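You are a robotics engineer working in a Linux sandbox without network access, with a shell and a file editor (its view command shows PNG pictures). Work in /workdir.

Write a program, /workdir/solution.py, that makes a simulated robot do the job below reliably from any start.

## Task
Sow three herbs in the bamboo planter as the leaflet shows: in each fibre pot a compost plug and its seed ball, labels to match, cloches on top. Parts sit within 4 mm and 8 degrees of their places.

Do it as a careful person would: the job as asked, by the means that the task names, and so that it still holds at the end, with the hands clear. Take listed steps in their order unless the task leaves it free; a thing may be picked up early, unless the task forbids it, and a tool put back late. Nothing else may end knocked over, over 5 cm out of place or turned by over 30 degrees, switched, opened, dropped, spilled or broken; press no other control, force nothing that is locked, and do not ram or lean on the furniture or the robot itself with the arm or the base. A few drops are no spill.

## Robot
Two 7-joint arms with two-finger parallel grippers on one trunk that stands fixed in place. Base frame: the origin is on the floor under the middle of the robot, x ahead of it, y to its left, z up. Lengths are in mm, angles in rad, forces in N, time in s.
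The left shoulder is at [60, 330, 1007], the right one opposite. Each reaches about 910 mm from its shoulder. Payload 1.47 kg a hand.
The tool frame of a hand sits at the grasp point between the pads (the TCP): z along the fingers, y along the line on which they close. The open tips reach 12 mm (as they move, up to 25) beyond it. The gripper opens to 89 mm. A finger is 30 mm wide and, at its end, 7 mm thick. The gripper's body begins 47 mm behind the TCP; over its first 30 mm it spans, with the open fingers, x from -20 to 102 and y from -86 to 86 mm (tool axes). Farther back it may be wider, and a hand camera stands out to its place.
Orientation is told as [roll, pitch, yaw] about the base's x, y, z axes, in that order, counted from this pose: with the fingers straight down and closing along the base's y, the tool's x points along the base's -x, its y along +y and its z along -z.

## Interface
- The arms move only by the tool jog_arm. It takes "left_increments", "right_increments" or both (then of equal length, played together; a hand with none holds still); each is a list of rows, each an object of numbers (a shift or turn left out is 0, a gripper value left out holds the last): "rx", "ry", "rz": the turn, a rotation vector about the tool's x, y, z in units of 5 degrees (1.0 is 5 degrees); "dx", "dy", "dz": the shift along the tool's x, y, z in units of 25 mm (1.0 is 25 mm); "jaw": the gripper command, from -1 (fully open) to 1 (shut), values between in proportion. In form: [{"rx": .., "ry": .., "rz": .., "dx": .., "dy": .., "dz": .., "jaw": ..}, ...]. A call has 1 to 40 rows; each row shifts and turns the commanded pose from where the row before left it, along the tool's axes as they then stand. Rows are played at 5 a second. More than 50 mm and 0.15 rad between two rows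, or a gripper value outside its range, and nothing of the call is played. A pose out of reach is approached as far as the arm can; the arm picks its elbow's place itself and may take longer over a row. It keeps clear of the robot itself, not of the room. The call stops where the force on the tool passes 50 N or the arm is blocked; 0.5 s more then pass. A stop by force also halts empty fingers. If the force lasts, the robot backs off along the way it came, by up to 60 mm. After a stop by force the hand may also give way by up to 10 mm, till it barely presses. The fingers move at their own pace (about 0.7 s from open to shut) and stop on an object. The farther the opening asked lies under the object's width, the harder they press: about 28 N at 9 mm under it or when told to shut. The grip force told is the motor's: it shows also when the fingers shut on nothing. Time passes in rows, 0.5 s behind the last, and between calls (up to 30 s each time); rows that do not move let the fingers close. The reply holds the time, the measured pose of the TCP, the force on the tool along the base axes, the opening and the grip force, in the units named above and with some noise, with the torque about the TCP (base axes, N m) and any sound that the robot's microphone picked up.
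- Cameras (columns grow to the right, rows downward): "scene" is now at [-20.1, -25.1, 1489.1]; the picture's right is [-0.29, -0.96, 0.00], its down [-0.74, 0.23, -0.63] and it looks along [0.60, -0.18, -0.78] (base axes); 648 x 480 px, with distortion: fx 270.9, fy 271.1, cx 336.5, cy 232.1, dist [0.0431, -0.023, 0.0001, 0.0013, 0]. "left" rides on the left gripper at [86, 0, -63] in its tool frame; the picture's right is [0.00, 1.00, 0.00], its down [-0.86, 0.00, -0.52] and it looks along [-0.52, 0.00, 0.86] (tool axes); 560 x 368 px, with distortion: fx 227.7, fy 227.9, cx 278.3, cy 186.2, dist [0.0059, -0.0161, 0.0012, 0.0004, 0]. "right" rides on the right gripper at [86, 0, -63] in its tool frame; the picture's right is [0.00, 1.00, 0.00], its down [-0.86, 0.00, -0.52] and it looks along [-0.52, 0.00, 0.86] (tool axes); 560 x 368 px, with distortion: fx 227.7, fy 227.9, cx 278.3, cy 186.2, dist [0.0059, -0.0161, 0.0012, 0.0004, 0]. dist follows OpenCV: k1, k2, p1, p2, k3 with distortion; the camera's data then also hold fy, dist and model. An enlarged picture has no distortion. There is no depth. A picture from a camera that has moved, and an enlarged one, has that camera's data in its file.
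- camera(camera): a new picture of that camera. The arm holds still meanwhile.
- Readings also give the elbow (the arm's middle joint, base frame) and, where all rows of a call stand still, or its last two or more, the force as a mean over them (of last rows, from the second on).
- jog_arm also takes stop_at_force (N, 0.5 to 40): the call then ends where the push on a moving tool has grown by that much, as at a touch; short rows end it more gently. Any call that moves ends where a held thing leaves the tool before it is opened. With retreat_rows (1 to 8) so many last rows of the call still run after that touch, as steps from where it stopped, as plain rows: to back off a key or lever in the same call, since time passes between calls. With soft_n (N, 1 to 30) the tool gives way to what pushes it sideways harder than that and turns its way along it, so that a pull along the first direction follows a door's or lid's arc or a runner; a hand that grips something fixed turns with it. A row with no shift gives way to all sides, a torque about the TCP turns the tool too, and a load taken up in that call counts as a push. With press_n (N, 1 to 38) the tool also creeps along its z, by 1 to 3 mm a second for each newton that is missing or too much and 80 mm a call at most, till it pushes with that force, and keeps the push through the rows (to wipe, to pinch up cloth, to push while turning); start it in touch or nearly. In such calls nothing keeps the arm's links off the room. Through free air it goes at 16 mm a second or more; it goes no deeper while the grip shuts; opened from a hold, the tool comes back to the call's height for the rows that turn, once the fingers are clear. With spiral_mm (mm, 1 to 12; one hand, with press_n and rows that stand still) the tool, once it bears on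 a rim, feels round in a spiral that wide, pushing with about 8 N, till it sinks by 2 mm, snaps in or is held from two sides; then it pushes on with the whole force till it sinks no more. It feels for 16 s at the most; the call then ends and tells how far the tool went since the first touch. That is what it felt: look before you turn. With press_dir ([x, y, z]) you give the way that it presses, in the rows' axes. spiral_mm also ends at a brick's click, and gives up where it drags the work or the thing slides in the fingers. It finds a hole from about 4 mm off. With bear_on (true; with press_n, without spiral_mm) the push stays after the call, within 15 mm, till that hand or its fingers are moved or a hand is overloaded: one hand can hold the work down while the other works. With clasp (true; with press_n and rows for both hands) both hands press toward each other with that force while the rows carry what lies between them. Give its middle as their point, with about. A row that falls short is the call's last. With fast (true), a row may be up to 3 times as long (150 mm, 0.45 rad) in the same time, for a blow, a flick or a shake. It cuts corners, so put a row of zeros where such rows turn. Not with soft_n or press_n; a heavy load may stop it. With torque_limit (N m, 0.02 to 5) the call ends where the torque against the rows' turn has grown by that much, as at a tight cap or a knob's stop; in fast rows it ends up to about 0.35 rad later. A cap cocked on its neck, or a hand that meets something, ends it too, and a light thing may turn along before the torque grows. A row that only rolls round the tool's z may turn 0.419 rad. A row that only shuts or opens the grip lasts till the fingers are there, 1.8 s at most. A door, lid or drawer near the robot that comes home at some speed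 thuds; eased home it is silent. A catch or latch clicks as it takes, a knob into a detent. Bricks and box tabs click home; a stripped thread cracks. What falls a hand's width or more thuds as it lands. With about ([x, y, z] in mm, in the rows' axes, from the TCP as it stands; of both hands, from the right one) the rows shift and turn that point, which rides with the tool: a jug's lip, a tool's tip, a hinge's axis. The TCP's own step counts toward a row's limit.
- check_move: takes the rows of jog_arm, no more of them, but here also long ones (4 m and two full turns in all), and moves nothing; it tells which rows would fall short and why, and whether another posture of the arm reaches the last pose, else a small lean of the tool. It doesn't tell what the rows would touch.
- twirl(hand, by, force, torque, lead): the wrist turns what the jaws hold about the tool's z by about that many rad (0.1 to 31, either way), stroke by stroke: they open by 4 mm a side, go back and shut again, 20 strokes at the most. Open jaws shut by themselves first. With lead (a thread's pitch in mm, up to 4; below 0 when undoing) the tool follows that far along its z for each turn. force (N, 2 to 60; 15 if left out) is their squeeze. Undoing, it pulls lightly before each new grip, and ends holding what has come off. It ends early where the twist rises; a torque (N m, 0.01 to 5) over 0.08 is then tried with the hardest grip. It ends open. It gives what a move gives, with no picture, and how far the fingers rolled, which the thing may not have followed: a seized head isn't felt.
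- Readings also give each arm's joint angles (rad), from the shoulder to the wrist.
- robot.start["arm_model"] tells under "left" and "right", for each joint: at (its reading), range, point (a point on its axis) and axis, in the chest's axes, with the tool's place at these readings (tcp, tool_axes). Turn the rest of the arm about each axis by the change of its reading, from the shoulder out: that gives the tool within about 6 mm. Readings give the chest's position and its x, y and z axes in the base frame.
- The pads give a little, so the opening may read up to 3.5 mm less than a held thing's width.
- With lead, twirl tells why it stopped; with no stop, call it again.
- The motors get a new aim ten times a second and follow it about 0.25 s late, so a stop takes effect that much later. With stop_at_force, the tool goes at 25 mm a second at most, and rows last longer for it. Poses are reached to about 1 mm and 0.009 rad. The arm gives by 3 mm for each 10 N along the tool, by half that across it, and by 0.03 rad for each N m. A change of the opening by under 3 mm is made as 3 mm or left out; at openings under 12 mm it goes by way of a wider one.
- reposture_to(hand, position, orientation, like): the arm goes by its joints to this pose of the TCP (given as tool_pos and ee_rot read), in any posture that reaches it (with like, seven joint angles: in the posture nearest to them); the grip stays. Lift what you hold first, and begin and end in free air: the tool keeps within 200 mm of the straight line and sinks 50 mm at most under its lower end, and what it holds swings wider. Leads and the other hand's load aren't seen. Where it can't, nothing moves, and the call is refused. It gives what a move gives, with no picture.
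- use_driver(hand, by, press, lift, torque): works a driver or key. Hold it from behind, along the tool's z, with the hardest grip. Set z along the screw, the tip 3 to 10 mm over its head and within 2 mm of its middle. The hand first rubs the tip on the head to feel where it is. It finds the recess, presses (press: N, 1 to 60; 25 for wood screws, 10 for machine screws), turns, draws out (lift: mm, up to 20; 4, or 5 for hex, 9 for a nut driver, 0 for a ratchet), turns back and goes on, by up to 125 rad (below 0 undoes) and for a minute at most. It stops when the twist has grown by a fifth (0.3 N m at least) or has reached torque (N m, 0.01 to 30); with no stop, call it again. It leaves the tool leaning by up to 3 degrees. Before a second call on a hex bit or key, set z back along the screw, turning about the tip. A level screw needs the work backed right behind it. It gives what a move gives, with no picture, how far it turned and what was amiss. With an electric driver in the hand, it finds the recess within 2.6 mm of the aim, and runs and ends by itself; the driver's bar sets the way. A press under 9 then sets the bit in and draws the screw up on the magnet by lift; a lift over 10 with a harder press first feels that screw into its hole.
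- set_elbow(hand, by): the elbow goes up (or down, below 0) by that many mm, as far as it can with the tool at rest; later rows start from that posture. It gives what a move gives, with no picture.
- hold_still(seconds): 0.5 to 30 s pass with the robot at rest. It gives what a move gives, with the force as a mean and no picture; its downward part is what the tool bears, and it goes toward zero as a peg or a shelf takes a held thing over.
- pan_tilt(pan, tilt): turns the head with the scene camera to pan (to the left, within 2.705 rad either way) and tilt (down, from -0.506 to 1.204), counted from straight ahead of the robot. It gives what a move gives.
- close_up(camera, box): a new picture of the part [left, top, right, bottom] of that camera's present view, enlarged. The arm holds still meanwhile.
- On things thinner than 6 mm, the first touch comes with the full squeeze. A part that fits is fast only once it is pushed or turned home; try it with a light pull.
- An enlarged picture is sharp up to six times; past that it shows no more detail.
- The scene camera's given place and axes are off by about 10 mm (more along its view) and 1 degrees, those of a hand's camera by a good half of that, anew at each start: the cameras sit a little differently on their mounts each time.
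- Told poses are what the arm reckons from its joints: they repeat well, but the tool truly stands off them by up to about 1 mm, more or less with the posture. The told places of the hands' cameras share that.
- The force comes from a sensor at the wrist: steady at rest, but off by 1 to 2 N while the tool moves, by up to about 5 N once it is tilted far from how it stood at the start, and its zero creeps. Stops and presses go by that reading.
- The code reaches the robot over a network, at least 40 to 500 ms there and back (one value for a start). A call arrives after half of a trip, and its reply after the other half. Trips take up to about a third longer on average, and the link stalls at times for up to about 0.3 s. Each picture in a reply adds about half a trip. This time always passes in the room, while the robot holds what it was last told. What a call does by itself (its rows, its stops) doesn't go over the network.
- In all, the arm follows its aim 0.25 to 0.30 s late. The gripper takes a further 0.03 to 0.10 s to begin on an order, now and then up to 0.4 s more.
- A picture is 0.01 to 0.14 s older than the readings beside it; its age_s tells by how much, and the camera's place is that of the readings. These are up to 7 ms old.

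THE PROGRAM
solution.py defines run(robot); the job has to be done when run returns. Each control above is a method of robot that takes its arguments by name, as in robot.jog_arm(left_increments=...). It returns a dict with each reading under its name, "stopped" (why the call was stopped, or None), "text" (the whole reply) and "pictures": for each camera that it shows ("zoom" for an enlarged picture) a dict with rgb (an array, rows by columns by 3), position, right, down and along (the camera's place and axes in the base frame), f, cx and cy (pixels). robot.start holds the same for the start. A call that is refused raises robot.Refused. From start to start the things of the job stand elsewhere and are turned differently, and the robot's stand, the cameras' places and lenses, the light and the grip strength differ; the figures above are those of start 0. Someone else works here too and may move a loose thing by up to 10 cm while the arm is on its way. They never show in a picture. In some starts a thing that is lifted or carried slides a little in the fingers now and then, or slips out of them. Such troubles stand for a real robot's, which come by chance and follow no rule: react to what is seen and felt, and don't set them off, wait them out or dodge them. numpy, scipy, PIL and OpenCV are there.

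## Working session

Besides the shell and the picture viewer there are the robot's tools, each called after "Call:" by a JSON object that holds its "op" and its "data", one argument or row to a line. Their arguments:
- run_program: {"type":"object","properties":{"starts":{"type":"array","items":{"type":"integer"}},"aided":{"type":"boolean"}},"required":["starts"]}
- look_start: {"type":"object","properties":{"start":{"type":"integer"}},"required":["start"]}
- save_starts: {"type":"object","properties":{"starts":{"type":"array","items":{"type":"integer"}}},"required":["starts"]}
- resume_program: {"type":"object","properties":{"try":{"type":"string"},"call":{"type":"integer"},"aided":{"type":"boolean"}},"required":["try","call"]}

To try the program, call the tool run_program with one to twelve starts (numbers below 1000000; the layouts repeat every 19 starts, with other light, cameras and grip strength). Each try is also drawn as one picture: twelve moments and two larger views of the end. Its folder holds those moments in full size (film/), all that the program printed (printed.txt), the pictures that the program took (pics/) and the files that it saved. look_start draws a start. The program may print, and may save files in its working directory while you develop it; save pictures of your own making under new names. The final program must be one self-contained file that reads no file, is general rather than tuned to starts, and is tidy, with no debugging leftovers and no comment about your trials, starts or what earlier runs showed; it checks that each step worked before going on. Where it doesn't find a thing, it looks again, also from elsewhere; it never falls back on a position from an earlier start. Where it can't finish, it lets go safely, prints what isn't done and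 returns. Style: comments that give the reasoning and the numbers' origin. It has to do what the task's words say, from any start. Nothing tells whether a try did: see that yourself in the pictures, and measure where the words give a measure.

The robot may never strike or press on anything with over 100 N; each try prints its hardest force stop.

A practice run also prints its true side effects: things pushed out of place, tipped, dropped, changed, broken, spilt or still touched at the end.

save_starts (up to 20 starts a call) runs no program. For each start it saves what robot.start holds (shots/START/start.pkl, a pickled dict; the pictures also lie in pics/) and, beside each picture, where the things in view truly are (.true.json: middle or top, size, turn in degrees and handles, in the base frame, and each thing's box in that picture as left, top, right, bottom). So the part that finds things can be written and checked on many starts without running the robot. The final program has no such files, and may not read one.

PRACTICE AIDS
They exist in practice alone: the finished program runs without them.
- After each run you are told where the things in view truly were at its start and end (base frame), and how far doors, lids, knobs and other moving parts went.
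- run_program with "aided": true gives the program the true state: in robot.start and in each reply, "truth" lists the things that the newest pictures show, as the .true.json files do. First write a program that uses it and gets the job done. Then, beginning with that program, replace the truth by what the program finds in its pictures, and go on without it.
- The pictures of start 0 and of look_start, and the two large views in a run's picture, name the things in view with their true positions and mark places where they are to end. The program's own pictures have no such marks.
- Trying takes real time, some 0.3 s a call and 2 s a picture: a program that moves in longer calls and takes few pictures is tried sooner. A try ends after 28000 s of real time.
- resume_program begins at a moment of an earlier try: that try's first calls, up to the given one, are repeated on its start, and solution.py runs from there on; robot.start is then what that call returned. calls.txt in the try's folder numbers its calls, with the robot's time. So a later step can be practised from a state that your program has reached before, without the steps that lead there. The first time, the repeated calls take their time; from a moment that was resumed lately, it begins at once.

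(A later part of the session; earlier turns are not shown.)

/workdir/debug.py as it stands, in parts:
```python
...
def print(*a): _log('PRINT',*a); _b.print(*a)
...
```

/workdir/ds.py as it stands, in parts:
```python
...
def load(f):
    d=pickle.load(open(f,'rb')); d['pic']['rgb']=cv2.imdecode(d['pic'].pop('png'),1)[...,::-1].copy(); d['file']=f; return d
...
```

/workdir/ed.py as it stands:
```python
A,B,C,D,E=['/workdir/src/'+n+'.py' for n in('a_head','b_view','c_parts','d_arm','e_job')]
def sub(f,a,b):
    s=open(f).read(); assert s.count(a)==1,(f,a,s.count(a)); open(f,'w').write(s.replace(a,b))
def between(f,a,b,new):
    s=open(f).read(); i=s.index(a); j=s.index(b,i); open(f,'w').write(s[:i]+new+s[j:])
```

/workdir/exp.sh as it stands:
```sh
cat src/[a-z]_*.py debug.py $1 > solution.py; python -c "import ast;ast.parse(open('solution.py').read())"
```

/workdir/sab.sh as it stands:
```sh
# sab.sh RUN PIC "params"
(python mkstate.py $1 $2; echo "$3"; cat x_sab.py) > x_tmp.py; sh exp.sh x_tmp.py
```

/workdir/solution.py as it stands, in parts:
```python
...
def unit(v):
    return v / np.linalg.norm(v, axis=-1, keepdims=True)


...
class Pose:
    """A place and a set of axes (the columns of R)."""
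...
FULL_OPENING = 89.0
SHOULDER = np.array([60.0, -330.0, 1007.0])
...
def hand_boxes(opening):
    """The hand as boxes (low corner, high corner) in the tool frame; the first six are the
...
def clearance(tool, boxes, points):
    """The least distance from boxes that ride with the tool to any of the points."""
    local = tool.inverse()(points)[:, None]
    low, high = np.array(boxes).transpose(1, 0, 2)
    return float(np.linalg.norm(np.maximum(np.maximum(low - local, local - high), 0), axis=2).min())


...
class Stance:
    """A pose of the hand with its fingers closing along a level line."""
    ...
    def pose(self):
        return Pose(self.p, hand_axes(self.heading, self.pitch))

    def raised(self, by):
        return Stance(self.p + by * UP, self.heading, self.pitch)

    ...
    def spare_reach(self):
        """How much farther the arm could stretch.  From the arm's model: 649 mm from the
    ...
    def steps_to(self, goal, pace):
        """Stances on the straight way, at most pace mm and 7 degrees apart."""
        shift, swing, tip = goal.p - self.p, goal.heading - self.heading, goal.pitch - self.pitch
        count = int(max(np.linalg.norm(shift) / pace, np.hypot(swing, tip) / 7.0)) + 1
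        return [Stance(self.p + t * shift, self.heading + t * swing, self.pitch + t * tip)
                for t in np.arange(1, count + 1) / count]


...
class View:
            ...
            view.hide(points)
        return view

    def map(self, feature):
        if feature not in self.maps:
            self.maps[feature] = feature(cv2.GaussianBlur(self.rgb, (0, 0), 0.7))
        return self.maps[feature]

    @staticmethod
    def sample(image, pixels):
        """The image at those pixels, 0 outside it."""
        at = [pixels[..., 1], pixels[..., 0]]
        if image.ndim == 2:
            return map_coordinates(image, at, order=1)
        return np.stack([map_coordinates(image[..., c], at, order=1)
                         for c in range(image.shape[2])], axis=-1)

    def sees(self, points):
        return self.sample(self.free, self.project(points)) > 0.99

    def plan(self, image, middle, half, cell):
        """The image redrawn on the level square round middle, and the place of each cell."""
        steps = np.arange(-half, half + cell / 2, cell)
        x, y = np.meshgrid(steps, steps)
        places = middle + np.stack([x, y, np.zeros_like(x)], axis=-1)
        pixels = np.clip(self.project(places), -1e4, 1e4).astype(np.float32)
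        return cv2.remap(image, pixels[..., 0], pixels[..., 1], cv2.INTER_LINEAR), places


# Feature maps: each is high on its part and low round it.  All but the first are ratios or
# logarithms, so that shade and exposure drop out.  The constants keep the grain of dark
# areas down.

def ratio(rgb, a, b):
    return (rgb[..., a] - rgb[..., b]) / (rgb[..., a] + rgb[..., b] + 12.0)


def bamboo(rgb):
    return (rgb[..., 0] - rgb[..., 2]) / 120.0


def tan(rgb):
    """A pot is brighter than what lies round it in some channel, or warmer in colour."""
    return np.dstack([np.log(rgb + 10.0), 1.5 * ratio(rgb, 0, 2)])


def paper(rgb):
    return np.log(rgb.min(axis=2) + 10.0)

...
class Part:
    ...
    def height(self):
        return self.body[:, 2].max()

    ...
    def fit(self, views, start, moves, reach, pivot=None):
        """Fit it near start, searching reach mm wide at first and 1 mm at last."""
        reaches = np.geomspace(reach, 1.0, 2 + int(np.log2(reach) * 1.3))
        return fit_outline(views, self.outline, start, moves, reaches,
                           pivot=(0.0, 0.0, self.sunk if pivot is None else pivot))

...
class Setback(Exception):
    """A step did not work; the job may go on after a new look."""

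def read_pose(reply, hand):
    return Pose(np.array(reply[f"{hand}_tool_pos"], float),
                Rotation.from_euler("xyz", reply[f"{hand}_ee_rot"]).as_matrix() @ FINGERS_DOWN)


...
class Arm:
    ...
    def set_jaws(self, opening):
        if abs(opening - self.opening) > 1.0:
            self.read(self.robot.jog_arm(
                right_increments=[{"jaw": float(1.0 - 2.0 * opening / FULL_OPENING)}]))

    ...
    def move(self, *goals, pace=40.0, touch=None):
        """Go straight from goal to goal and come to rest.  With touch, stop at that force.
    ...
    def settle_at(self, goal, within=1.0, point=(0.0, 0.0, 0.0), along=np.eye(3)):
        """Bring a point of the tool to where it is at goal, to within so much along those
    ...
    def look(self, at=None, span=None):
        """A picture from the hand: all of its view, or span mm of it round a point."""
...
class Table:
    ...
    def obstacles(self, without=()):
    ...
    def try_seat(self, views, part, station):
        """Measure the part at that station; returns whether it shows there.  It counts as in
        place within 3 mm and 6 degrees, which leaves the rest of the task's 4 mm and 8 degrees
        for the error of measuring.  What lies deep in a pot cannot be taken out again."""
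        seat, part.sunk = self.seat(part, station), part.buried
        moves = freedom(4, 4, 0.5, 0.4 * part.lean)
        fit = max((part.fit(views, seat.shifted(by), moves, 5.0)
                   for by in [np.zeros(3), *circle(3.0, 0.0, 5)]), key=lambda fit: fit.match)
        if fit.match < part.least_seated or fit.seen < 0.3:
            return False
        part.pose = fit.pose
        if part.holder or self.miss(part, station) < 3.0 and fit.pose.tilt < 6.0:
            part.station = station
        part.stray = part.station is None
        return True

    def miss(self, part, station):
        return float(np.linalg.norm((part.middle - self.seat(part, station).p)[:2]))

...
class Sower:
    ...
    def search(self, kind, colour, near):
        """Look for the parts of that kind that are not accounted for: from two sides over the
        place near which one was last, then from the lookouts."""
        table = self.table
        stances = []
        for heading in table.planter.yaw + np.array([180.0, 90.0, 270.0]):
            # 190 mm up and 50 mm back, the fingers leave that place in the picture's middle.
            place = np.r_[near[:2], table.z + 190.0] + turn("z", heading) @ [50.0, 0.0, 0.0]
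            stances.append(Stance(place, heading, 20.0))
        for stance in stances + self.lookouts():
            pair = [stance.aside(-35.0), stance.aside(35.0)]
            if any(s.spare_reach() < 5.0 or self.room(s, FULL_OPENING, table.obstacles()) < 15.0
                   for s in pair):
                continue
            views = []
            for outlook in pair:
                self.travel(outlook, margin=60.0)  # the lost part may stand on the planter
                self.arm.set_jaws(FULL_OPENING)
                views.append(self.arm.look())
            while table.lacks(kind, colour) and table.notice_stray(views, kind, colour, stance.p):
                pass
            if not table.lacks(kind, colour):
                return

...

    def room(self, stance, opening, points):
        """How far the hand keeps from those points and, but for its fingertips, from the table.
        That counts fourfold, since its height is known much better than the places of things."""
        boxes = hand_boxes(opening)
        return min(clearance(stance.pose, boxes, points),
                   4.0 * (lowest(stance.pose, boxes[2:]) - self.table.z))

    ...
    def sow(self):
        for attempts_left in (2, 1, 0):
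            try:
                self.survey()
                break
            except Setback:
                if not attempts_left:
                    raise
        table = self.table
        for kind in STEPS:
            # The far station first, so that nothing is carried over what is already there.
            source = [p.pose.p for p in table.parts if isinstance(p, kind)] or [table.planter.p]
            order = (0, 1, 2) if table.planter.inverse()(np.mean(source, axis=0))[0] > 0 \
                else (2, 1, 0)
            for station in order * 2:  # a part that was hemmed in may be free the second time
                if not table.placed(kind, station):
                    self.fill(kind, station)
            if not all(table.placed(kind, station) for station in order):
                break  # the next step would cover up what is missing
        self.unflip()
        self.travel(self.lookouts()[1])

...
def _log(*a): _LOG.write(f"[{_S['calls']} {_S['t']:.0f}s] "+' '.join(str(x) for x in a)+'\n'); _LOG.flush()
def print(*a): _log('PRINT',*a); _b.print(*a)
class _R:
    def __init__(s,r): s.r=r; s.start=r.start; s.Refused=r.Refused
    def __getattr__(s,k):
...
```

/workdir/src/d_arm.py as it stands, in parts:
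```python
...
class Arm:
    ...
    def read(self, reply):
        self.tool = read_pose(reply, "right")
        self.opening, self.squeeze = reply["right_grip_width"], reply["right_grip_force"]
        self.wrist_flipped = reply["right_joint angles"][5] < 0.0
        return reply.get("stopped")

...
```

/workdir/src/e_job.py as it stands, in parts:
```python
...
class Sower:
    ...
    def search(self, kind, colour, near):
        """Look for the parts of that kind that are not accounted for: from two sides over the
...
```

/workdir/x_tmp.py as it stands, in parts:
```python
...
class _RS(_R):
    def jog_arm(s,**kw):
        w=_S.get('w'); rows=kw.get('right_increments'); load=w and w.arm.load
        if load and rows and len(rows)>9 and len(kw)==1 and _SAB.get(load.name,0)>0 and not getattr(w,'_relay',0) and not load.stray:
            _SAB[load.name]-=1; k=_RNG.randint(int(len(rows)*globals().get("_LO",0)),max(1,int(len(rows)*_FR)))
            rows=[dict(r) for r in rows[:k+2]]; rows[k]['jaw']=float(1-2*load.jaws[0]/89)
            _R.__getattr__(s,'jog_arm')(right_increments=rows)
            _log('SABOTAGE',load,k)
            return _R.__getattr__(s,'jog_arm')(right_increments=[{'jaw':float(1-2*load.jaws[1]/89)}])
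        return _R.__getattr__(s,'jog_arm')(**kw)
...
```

```bash
cd /workdir && cat > sm.py <<'EOF'
"compact summary of a run's logs"
import sys,glob,re
for d in sorted(glob.glob(f'runs/{sys.argv[1]}_*')):
    L=open(d+'/log.txt').read().split('\n'); worst={}; ev=[]
    for l in L:
        m=re.search(r'INSPECT (?:red |yellow |blue )?(\D+) (\d) ([\d.]+) \[.*\] ([\d.]+)',l)
        if m: worst.setdefault(m[1].split()[-1],{})[m[2]]=(float(m[3]),float(m[4]))
        c=l[1:].split(' ')[0]
        if 'PRINT' in l and 'Not done: the' not in l or 'sits' in l: ev.append(c+':'+re.sub(r'.*PRINT (Station )?','',l).replace('the ','')[:48])
        if 'SABOT' in l: ev.append(c+':SAB')
        if 'STRAY True' in l: ev.append(c+':'+re.sub(r'\.\d+','',re.sub(r'.*STRAY True .*?([A-Z])',r'\1',l,1)).split('|')[0].replace('None','').strip())
        if 'Trace' in l: ev.append('CRASH')
    n=re.search(r'SURVEY (\d+)','\n'.join(L)); cen=sum('SEAT' in a and 'True' in a and 'INSPECT' not in b and 'SEAT' not in b and 'STRAY' not in b for a,b in zip(L,L[1:]))
    print(d[9:],'n',n and n[1],' '.join(f"{k}:{max(a for a,_ in v.values()):.1f}/{max(b for _,b in v.values()):.0f}" for k,v in worst.items()),'centre',cen,'notdone',sum('Not done' in l for l in L))
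    out=[]
    for e in ev:
        if e.split(':',1)[-1] not in [o.split(':',1)[-1] for o in out[-3:]]: out.append(e)
    if out: print('     ',' | '.join(out[:16]))
EOF
python sm.py 036; python sm.py 037
```

```text
start19 n 15 pot:1.2/0 plug:1.7/1 ball:0.8/0 label:1.9/3 cloche:0.8/2 centre 1 notdone 0
start21 n 15 pot:1.6/1 plug:1.2/1 ball:2.1/0 label:2.0/2 cloche:1.9/3 centre 0 notdone 0
      171:2: yellow label slipped out of fingers. | 178:Label [ 661 -435  745] 2
start22 n 15 pot:2.1/0 plug:1.7/1 ball:1.0/0 label:1.6/3 cloche:1.4/2 centre 1 notdone 0
      198:3: blue label slipped out of fingers. | 205:Label [ 612 -338  746] 3
start24 n 15 pot:1.0/0 plug:1.6/1 ball:1.8/0 label:0.4/1 cloche:0.5/1 centre 0 notdone 0
      50:1: fibre pot is not where it was. | 56:Pot [ 447 -134  738 ] 0
start25 n 15 pot:1.2/0 plug:1.5/1 ball:0.9/0 label:1.5/3 cloche:0.8/2 centre 1 notdone 0
start26 n 15 pot:1.4/0 plug:1.0/1 ball:1.5/0 label:0.5/1 cloche:0.7/1 centre 0 notdone 0
start27 n 15 pot:1.6/0 plug:0.6/1 ball:2.4/0 label:1.4/3 cloche:0.7/0 centre 1 notdone 0
start28 n 15 pot:0.4/0 plug:1.1/1 ball:1.4/0 label:3.0/3 cloche:1.2/1 centre 0 notdone 0
      48:1: fibre pot is not where it was. | 54:Pot [432 -93 737] 0
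start31 n 15 pot:0.5/0 plug:0.7/0 ball:1.5/0 label:1.7/3 centre 1 notdone 3
      214:1: cloche slipped out of fingers. | 216:1: there is no free way. | 216:2: there is no free way. | 216:3: there is no free way.
start35 n 15 pot:0.7/1 plug:0.7/1 ball:0.5/0 label:0.5/1 cloche:1.3/2 centre 0 notdone 0
start37 n 15 pot:1.5/0 plug:0.9/1 ball:1.8/0 label:1.7/3 cloche:0.9/2 centre 0 notdone 0
      62:3: compost plug is not where it was. | 68:Plug [494  88 738] 0/workdir/sm.py:11: DeprecationWarning: 'count' is passed as positional argument
  if 'STRAY True' in l: ev.append(c+':'+re.sub(r'\.\d+','',re.sub(r'.*STRAY True .*?([A-Z])',r'\1',l,1)).split('|')[0].replace('None','').strip())
```

```bash
cd /workdir && awk -F'[][ ]' '$2>=205' runs/037_start31/log.txt | grep -v "no free" | grep -v "Not done" | sed -E 's/err.*q /q /' | cut -c1-230; ls runs/037_start31 | grep pkl | tail -3; python - <<'EOF'
import cv2
im=cv2.imread('/workdir/runs/037_start31/film.png'); cv2.imwrite('/workdir/m0.png',im[600:])
EOF
```

```text
[205 351s]   jaws 44.0 44.1 0.0
[206 354s]   move [ 833.8 -385.5  865.2] 150 25.0 top 890 {'pace': 40.0} q [-0.1  1.   0.2  1.  -0.5  0.8  0.7] F [-0.5, -0.5, 0.1] 44.1 0.0 
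[207 354s]   fit 59 cloche m 0.98 seen 0.85 d [-1.86 -0.76  0.05] tilt 0.0 
[208 355s]   move [ 831.8 -384.8  865.3] 150 25.0 top 865 {} q [-0.1  1.   0.2  1.  -0.5  0.8  0.7] F [-0.4, -1.0, -0.2] 44.1 0.0 
[209 355s]   fit 60 cloche m 0.97 seen 0.86 d [0.12 0.14 0.06] tilt 0.0 
[210 358s]   move [ 832.  -384.8  834.3] 150 25.0 top 834 {'pace': 6.0, 'touch': 4.0} q [-0.1  1.   0.2  1.1 -0.5  0.7  0.8] F [-0.7, -0.4, -0.1] 44.1 0.1 
[211 359s]   jaws 10.0 17.5 18.9
[212 361s]   move [ 832.6 -384.   868.9] 150 24.8 top 869 {'pace': 12.0} q [-0.1  1.   0.2  1.  -0.5  0.8  0.7] F [-0.4, -0.5, -0.2] 17.5 18.6 
[213 362s]    reply ['heard: thud', 'stopped in row 5 (right hand): the held thing left the tool; the commanded pose is now the measured one'] [833.3, -384.0, 976.3] [-0.7, -0.6, 0.2] 9.9
[214 364s] PRINT Station 1: the cloche slipped out of the fingers.
[216 366s]   jaws 40.0 39.9 0.1
[217 371s]   move [ 540.7 -199.8  963.3] 139 20 top 976 {'pace': 40.0} q [ 0.1 -0.   0.3  2.1 -0.4  0.9  1.3] F [-0.3, -0.5, 0.3] 39.9 0.2 
[217 371s] END cpu 33.840416378
058_Label2_inspect.pkl
059_Cloche_take.pkl
060_Cloche_take.pkl
```

View /workdir/m0.png

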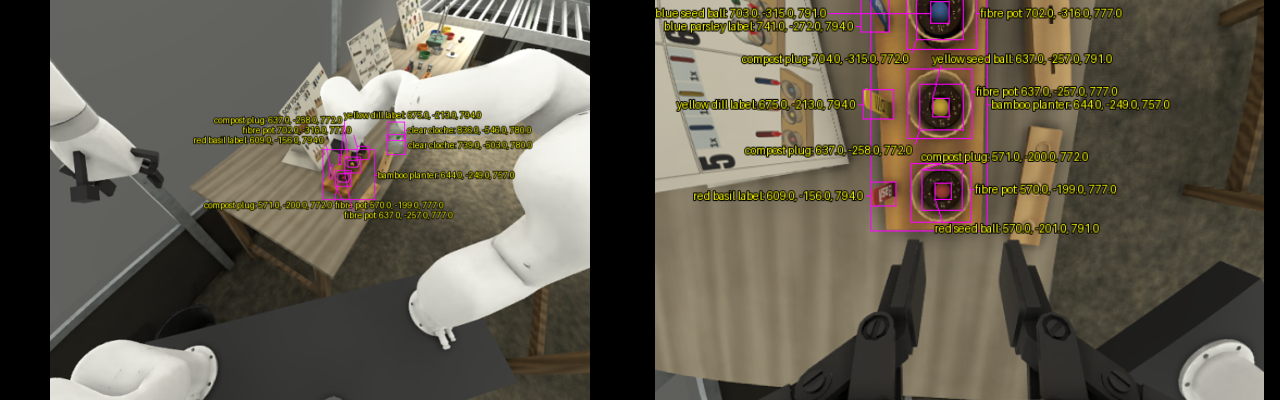

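```bash
cd /workdir && python - <<'EOF'
from ed import *
between(E,"    @staticmethod\n    def ways(start, goal):","    def room(self, stance",'''    @staticmethod
    def ways(start, goal):
        """Ways up, across and down, the lowest and shortest first.  Some bow towards the
        shoulder, which leads round the leaflet and keeps a high way within reach.  The last
        ones slope, for an end at which the arm cannot reach the other end's height."""
        low, high = sorted((start.p[2], goal.p[2]))
        heights = [*np.arange(high, high + 200.0, 10.0), *np.arange(low, high, 20.0)]
        for z, bow in sorted(itertools.product(heights, (0.0, 80.0, 160.0)),
                             key=lambda way: (way[0] < high, 3.0 * abs(way[0] - high) + way[1])):
            up, over = (end.raised(max(z - end.p[2], 0.0)) for end in (start, goal))
            middle = (up.p + over.p) / 2
            middle += bow * unit((SHOULDER - middle) * [1.0, 1.0, 0.0])
            heading, pitch = (up.heading + over.heading) / 2, (up.pitch + over.pitch) / 2
            yield up, Stance(middle, heading, pitch), over

    def travel(self, goal, margin=12.0):
        """Go there by the first way that clears everything by margin, or else by the most."""
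        arm, start = self.arm, self.arm.stance
        if np.linalg.norm(goal.p - start.p) + 2 * abs(goal.heading - start.heading) > 12.0:
            bodies = [(Pose(np.zeros(3)), hand_boxes(arm.opening))]
            if arm.load:
                bodies.append((arm.grip, [(arm.load.body.min(axis=0), arm.load.body.max(axis=0))]))
            points = self.table.obstacles([arm.load])
            most, best = 5.0, None
            for up, middle, over in self.ways(start, goal):
                steps = up.steps_to(middle, 20.0) + middle.steps_to(over, 20.0)
                if min(step.spare_reach() for step in steps) < 0.0:
                    continue
                room = min(clearance(step.pose @ place, boxes, points)
                           for step in [up] + steps for place, boxes in bodies)
                if room > most + 1.0:
                    most, best = room, (up, up, middle, over, over, goal)
                if most > margin:
                    break
            if best is None:
                raise NoWay("there is no free way")
            if not arm.move(*best, pace=30.0 if arm.load else 40.0):
                raise Setback("the hand was stopped on its way")
        arm.settle_at(goal, 1.5)

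''')
sub(D,'''def read_pose(reply, hand):''','''class NoWay(Setback):
    """No way to a stance is both free and within reach; nothing has moved."""


def read_pose(reply, hand):''')
sub(E,'''            views = []
            for outlook in pair:
                self.travel(outlook, margin=60.0)  # the lost part may stand on the planter
                self.arm.set_jaws(FULL_OPENING)
                views.append(self.arm.look())
''','''            views = []
            try:
                for outlook in pair:
                    self.travel(outlook, margin=60.0)  # the lost part may stand on the planter
                    self.arm.set_jaws(FULL_OPENING)
                    views.append(self.arm.look())
            except NoWay:
                continue
''')
sub(E,'''        for the error of measuring.  What lies deep in a pot cannot be taken out again."""''','''        for the error of measuring.  A slot leaves a label less play than that, and what lies
        deep in a pot cannot be taken out again."""''')
sub(E,'''        if part.holder or self.miss(part, station) < 3.0 and fit.pose.tilt < 6.0:
''','''        limit = 4.5 if isinstance(part, Label) else 3.0
        if part.holder or self.miss(part, station) < limit and fit.pose.tilt < 6.0:
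''')
s=open('x_sab.py').read()
s=s.replace('k=_RNG.randint(int(len(rows)*globals().get("_LO",0)),max(1,int(len(rows)*_FR)))','k=min(_RNG.randint(_LO,_HI),len(rows)-4)').replace('len(rows)>9','len(rows)>7')
s=s.replace("_R.__getattr__(s,'jog_arm')(right_increments=rows)\n","_R.__getattr__(s,'jog_arm')(right_increments=rows+[{}]*3)\n")
s+="def print(*a): _log('PRINT',*a)\n"
open('x_sab.py','w').write(s)
EOF
sed -i 's/,l,1))/,l,count=1))/' sm.py; awk 'length>100{print FILENAME": "FNR}' src/*.py
(echo "_SAB={'label':3,'cloche':3};_SEED=0;_LO=1;_HI=6;_STOP='x'"; cat x_sab.py) > x_tmp.py; sh exp.sh x_tmp.py; sed -i 's/break  # the next step would cover up what is missing/pass/' solution.py
```

```text
(no output)
```

Call:
{"op": "run_program", "data": {
  "starts": [4,7,9,14],
  "aided": true
}}

```text
start 4: the program ran to its end; ended at 1426 s after 692 calls; force stops 0; side effects: none; picture: runs/038_start4/film.png
truly, at the start (base frame, mm): bamboo planter middle [662.0, -196.0, 757.0], turned -45.0 degrees; fibre pot middle [392.0, -155.0, 769.0], turned -44.0 degrees; compost plug middle [321.0, -102.0, 761.0], turned -60.0 degrees; red seed ball middle [542.0, -341.0, 761.0], turned -47.0 degrees; red basil label middle [646.0, -406.0, 794.0], turned -64.0 degrees; clear cloche middle [766.0, -523.0, 780.0], turned -59.0 degrees; fibre pot middle [452.0, -85.0, 769.0], turned -40.0 degrees; compost plug middle [369.0, -44.0, 761.0], turned -66.0 degrees; yellow seed ball middle [474.0, -267.0, 761.0], turned -47.0 degrees; yellow dill label middle [668.0, -451.0, 794.0], turned -64.0 degrees; clear cloche middle [822.0, -352.0, 780.0], turned -57.0 degrees; fibre pot middle [558.0, 35.0, 769.0], turned -52.0 degrees; compost plug middle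 [464.0, 52.0, 761.0], turned -30.0 degrees; blue seed ball middle [508.0, -304.0, 761.0], turned -47.0 degrees; blue parsley label middle [624.0, -361.0, 794.0], turned -64.0 degrees; clear cloche middle [855.0, -473.0, 780.0], turned -42.0 degrees
truly, at the end (base frame, mm): bamboo planter middle [662.0, -196.0, 757.0], turned -44.0 degrees; fibre pot middle [593.0, -141.0, 777.0], turned -43.0 degrees; compost plug middle [593.0, -142.0, 772.0], turned -63.0 degrees; red seed ball middle [593.0, -142.0, 791.0], turned -47.0 degrees; red basil label middle [632.0, -102.0, 794.0], turned -44.0 degrees; clear cloche middle [592.0, -142.0, 814.0], turned -48.0 degrees; fibre pot middle [718.0, -265.0, 777.0], turned -8.0 degrees; compost plug middle [654.0, -205.0, 772.0], turned -62.0 degrees; yellow seed ball middle [655.0, -205.0, 791.0], turned -47.0 degrees; yellow dill label middle [695.0, -163.0, 794.0], turned 136.0 degrees; clear cloche middle [893.0, -358.0, 772.0], turned 95.0 degrees; fibre pot middle [655.0, -204.0, 777.0], turned -52.0 degrees; compost plug middle [719.0, -265.0, 772.0], turned -28.0 degrees; blue seed ball middle [718.0, -266.0, 791.0], turned -47.0 degrees; blue parsley label middle [697.0, -345.0, 741.0], turned 97.0 degrees; clear cloche middle [812.0, -310.0, 772.0], turned 73.0 degrees

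start 7: the program ran to its end; ended at 732 s after 423 calls; force stops 0; side effects: none; picture: runs/038_start7/film.png
truly, at the start (base frame, mm): bamboo planter middle [644.0, -226.0, 757.0], turned -54.0 degrees; fibre pot middle [411.0, -162.0, 769.0], turned -41.0 degrees; compost plug middle [332.0, -113.0, 761.0], turned -20.0 degrees; red seed ball middle [539.0, -293.0, 761.0], turned -43.0 degrees; red basil label middle [605.0, -399.0, 794.0], turned -46.0 degrees; clear cloche middle [742.0, -472.0, 780.0], turned -35.0 degrees; fibre pot middle [481.0, -109.0, 769.0], turned -42.0 degrees; compost plug middle [381.0, -53.0, 761.0], turned -30.0 degrees; yellow seed ball middle [466.0, -225.0, 761.0], turned -43.0 degrees; yellow dill label middle [640.0, -434.0, 794.0], turned -46.0 degrees; clear cloche middle [827.0, -337.0, 780.0], turned -58.0 degrees; fibre pot middle [604.0, 24.0, 769.0], turned -69.0 degrees; compost plug middle [452.0, 44.0, 761.0], turned -31.0 degrees; blue seed ball middle [503.0, -259.0, 761.0], turned -43.0 degrees; blue parsley label middle [570.0, -363.0, 794.0], turned -46.0 degrees; clear cloche middle [863.0, -513.0, 780.0], turned -23.0 degrees
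truly, at the end (base frame, mm): bamboo planter middle [644.0, -226.0, 757.0], turned -54.0 degrees; fibre pot middle [687.0, -304.0, 777.0], turned -43.0 degrees; compost plug middle [635.0, -233.0, 772.0], turned -16.0 degrees; red seed ball middle [583.0, -161.0, 791.0], turned -73.0 degrees; red basil label middle [630.0, -127.0, 794.0], turned -54.0 degrees; clear cloche middle [637.0, -233.0, 814.0], turned -36.0 degrees; fibre pot middle [635.0, -233.0, 777.0], turned -42.0 degrees; compost plug middle [687.0, -305.0, 772.0], turned -31.0 degrees; yellow seed ball middle [636.0, -233.0, 791.0], turned -43.0 degrees; yellow dill label middle [681.0, -200.0, 794.0], turned -54.0 degrees; clear cloche middle [584.0, -162.0, 814.0], turned -103.0 degrees; fibre pot middle [583.0, -163.0, 777.0], turned -70.0 degrees; compost plug middle [583.0, -162.0, 772.0], turned -31.0 degrees; blue seed ball middle [687.0, -305.0, 791.0], turned -43.0 degrees; blue parsley label middle [732.0, -271.0, 794.0], turned -54.0 degrees; clear cloche middle [687.0, -304.0, 814.0], turned -42.0 degrees

start 9: the program ran to its end; ended at 1501 s after 765 calls; force stops 0; side effects: none; picture: runs/038_start9/film.png
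truly, at the start (base frame, mm): bamboo planter middle [664.0, -217.0, 757.0], turned -67.0 degrees; fibre pot middle [385.0, -145.0, 769.0], turned -38.0 degrees; compost plug middle [327.0, -76.0, 761.0], turned -36.0 degrees; red seed ball middle [525.0, -286.0, 761.0], turned -47.0 degrees; red basil label middle [604.0, -395.0, 794.0], turned -45.0 degrees; clear cloche middle [733.0, -472.0, 780.0], turned -45.0 degrees; fibre pot middle [498.0, -103.0, 769.0], turned -45.0 degrees; compost plug middle [382.0, -27.0, 761.0], turned -54.0 degrees; yellow seed ball middle [457.0, -213.0, 761.0], turned -47.0 degrees; yellow dill label middle [639.0, -430.0, 794.0], turned -45.0 degrees; clear cloche middle [829.0, -396.0, 780.0], turned -47.0 degrees; fibre pot middle [605.0, 23.0, 769.0], turned -51.0 degrees; compost plug middle [432.0, 36.0, 761.0], turned -54.0 degrees; blue seed ball middle [491.0, -249.0, 761.0], turned -47.0 degrees; blue parsley label middle [569.0, -359.0, 794.0], turned -45.0 degrees; clear cloche middle [817.0, -536.0, 780.0], turned -37.0 degrees
truly, at the end (base frame, mm): bamboo planter middle [664.0, -217.0, 757.0], turned -67.0 degrees; fibre pot middle [620.0, -140.0, 777.0], turned -40.0 degrees; compost plug middle [619.0, -141.0, 772.0], turned -121.0 degrees; red seed ball middle [619.0, -142.0, 791.0], turned -17.0 degrees; red basil label middle [671.0, -118.0, 794.0], turned -67.0 degrees; clear cloche middle [620.0, -141.0, 814.0], turned -49.0 degrees; fibre pot middle [691.0, -301.0, 777.0], turned -45.0 degrees; compost plug middle [691.0, -300.0, 772.0], turned -71.0 degrees; yellow seed ball middle [654.0, -221.0, 791.0], turned -47.0 degrees; yellow dill label middle [648.0, -359.0, 767.0], turned -67.0 degrees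; clear cloche middle [840.0, -465.0, 772.0], turned -108.0 degrees; fibre pot middle [655.0, -222.0, 777.0], turned -51.0 degrees; compost plug middle [654.0, -222.0, 772.0], turned -52.0 degrees; blue seed ball middle [690.0, -299.0, 791.0], turned -40.0 degrees; blue parsley label middle [603.0, -346.0, 747.0], turned -146.0 degrees; clear cloche middle [654.0, -222.0, 814.0], turned -98.0 degrees

start 14: the program crashed; ended at 1917 s after 900 calls; force stops 4, the hardest at 50 N; side effects: none; picture: runs/038_start14/film.png
truly, at the start (base frame, mm): bamboo planter middle [674.0, -219.0, 757.0], turned -29.0 degrees; fibre pot middle [417.0, -172.0, 769.0], turned -26.0 degrees; compost plug middle [321.0, -36.0, 761.0], turned -45.0 degrees; red seed ball middle [542.0, -309.0, 761.0], turned -39.0 degrees; red basil label middle [651.0, -395.0, 794.0], turned -42.0 degrees; clear cloche middle [748.0, -528.0, 780.0], turned -47.0 degrees; fibre pot middle [475.0, -86.0, 769.0], turned -42.0 degrees; compost plug middle [398.0, -57.0, 761.0], turned -59.0 degrees; yellow seed ball middle [464.0, -246.0, 761.0], turned -39.0 degrees; yellow dill label middle [688.0, -428.0, 794.0], turned -42.0 degrees; clear cloche middle [876.0, -348.0, 780.0], turned -37.0 degrees; fibre pot middle [580.0, -15.0, 769.0], turned -23.0 degrees; compost plug middle [440.0, 43.0, 761.0], turned -62.0 degrees; blue seed ball middle [503.0, -278.0, 761.0], turned -39.0 degrees; blue parsley label middle [614.0, -361.0, 794.0], turned -42.0 degrees; clear cloche middle [889.0, -485.0, 780.0], turned -30.0 degrees
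truly, at the end (base frame, mm): bamboo planter middle [702.0, -217.0, 757.0], turned -30.0 degrees; fibre pot middle [619.0, -183.0, 777.0], turned -27.0 degrees; compost plug middle [617.0, -184.0, 772.0], turned -45.0 degrees; red seed ball middle [618.0, -186.0, 791.0], turned -78.0 degrees; red basil label middle [636.0, -313.0, 741.0], turned -92.0 degrees; clear cloche middle [620.0, -180.0, 814.0], turned -85.0 degrees; fibre pot middle [697.0, -226.0, 777.0], turned -43.0 degrees; compost plug middle [771.0, -270.0, 772.0], turned -60.0 degrees; yellow seed ball middle [696.0, -226.0, 791.0], turned -28.0 degrees; yellow dill label middle [726.0, -176.0, 795.0], turned -30.0 degrees; clear cloche middle [979.0, -404.0, 772.0], turned 161.0 degrees; fibre pot middle [773.0, -270.0, 777.0], turned 3.0 degrees; compost plug middle [695.0, -225.0, 772.0], turned -63.0 degrees; blue seed ball middle [772.0, -270.0, 791.0], turned -23.0 degrees; blue parsley label middle [801.0, -222.0, 795.0], turned 149.0 degrees; clear cloche middle [889.0, -485.0, 780.0], turned -30.0 degrees
Traceback (most recent call last):
  File "solution.py", line 1775, in run
    else: _run(r)
          ~~~~^^^
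  File "solution.py", line 1672, in run
    sower.sow()
    ~~~~~~~~~^^
  File "solution.py", line 1651, in sow
    self.fill(kind, station)
    ~~~~~~~~~^^^^^^^^^^^^^^^
  File "solution.py", line 1782, in _f
    _fill(s,kind,st)
    ~~~~~^^^^^^^^^^^
  File "solution.py", line 1612, in fill
    self.search(kind, colour, self.arm.tool.p if last_seen is None else last_seen)
    ~~~~~~~~~~~^^^^^^^^^^^^^^^^^^^^^^^^^^^^^^^^^^^^^^^^^^^^^^^^^^^^^^^^^^^^^^^^^^^
  File "solution.py", line 1711, in g
    try: r=f(self,*a,**k); post(self,r,*a,**k)
           ~^^^^^^^^^^^^^
  File "solution.py", line 1278, in search
    views.append(self.arm.look())
                 ~~~~~~~~~~~~~^^
  File "solution.py", line 971, in look
    picture = self.robot.camera(camera="right")["pictures"]["right"]
              ~~~~~~~~~~~~~~~~~^^^^^^^^^^^^^^^^
  File "solution.py", line 1690, in g
    assert _S['calls']<900,'dev cap'
           ^^^^^^^^^^^^^^^
AssertionError: dev cap
```

```bash
cd /workdir && sed -i 's/out\[:16\]/out[:30]/' sm.py && python sm.py 038; grep -h "Not done" runs/038_*/log.txt | cut -d: -f2 | tr '\n' ' '
```

```text
start14 n 15 pot:0.9/0 plug:1.6/1 ball:2.4/0 label:1.3/2 cloche:2.6/2 centre 2 notdone 0
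      20:3: fibre pot is not where it was. | 26:Pot [659  34 738] 0 | 190:SAB | 191:1: red label slipped out of fingers. | 197:FlatLabel [ 682 -313  739] 90 | 199:1: hand was stopped on its way. | 223:FlatLabel [ 682 -313   739] 90 | 250:SAB | 251:2: yellow label slipped out of fingers. | 257:Label [ 689 -426  746] 0 | 313:2: yellow label does not go into its place. | 322:Label [ 689 -425  746] 1 | 380:Label [ 689 -426   746] 1 | 431:Label [ 689 -426  746] 0 | 473:2: yellow label does not go into its place. | 482:Label [ 689 -427  746] 0 | 548:SAB | 549:3: blue label slipped out of fingers. | 555:FlatLabel [ 642 -348  739] 65 | 577:3: planter is not where it was. | 586:FlatLabel [360 -67 739] 90 | 606:FlatLabel [361 -67 739] 90 | 657:FlatLabel [ 682 -314  739] 90 | 659:1: hand was stopped on its way. | 684:FlatLabel [ 682 -313  739] 90 | 704:FlatLabel [ 682 -314   739] 90 | 712:1: hand did not get to its place. | 732:Label [ 689 -427  746] 0 | 773:FlatLabel [291  -6 739] 90 | 799:SAB
start4 n 15 pot:0.4/0 plug:1.4/1 ball:1.2/0 label:0.5/1 cloche:0.3/1 centre 1 notdone 3
      165:SAB | 166:1: red label slipped out of fingers. | 172:Label [ 645 -406   745] 4 | 200:2: yellow label slipped out of fingers. | 206:FlatLabel [ 682 -420.    738] 90 | 225:FlatLabel [ 527 -335  754] 99 | 249:2: hand was stopped on its way. | 261:FlatLabel [ 352 -137  738] 90 | 306:2: yellow label is not in its place. | 311:Label [ 693 -163  745] 1 1 | 322:SAB | 323:3: blue label slipped out of fingers. | 329:FlatLabel [ 651 -356  738] 64 | 340:3: fingers did not close on blue label. | 346:FlatLabel [ 650 -351  738] 90 | 352:3: fingers met something on way down to blue lab | 384:FlatLabel [ 650 -351   738] 90 | 411:FlatLabel [ 651 -351   738] 90 | 424:FlatLabel [ 651 -351  738] 90 | 430:3: fingers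 met something on way down to blue lab | 449:FlatLabel [ 650 -351  738] 90 | 476:SAB | 478:1: cloche slipped out of fingers. | 523:Cloche [ 746  -454  737] 0 | 596:2: cloche slipped out of fingers. | 619:The hand finds no cloche that it can get at.
start7 n 15 pot:1.4/0 plug:0.7/1 ball:1.8/0 label:1.7/2 cloche:1.4/1 centre 2 notdone 0
      19:3: fibre pot is not where it was. | 25:Pot [510 -18 739] 0 | 178:SAB | 179:1: red label slipped out of fingers. | 185:Label [ 606 -399  747] 3 | 213:2: yellow label slipped out of fingers. | 219:Label [ 643  -430  747] 5 | 248:SAB | 249:3: blue label slipped out of fingers. | 255:FlatLabel [ 598 -351  740] 59 | 266:3: fingers did not close on blue label. | 272:FlatLabel [ 597 -352  740] 60 | 289:FlatLabel [ 583 -356.    774] 90 | 321:3: blue label is not in its place. | 326:Label [ 731 -269  747] 2 2 | 333:SAB | 335:1: cloche slipped out of fingers. | 342:Cloche [ 819 -325  739] 0 | 369:2: cloche slipped out of fingers. | 376:Cloche [ 732 -466  739] 0 | 399:SAB | 401:3: cloche slipped out of fingers. | 408:Cloche [ 850  -496  739] 0
start9 n 15 pot:1.0/0 plug:1.1/1 ball:0.9/0 label:0.6/0 cloche:1.2/1 centre 1 notdone 3
      26:3: fibre pot is not in fingers as it should be. | 35:Pot [ 503 -100  739 ] 0 | 81:3: compost plug is not where it was. | 87:Plug [ 411 -107   739 ] 0 | 133:1: compost plug slipped out of fingers. | 141:Plug [314 -63 754] 80 | 222:SAB | 223:1: red label slipped out of fingers. | 229:Label [ 603 -393  747] 7 | 262:2: yellow label slipped out of fingers. | 268:FlatLabel [ 686 -342  798 ] 129 | 268:The hand finds no yellow label that it can get a | 279:SAB | 280:3: blue label slipped out of fingers. | 286:FlatLabel [ 640 -311  741] 61 | 297:3: fingers did not close on blue label. | 303:FlatLabel [ 640 -310  741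] 61 | 320:FlatLabel [ 640 -310   741] 61 | 375:2: fingers met something on way down to yellow l | 381:Label [ 654 -358  739] 7 | 386:2: yellow label is not where it was. | 392:Label [ 661 -351  773] 7 | 402:Label [ 662 -351  773] 6 | 412:Label [ 652 -359  739] 1 | 417:2: yellow label is not where it was. | 423:Label [ 654.   -359  739] 3 | 434:FlatLabel [ 637 -310  740] 64 | 445:3: fingers did not close on blue label. | 451:FlatLabel [ 632 -306  740] 66 | 469:FlatLabel [ 630 -304  740] 67
 the label at station 3.  the cloche at station 2.  the cloche at station 3.  the label at station 2.  the label at station 3.  the cloche at station 3. 
```

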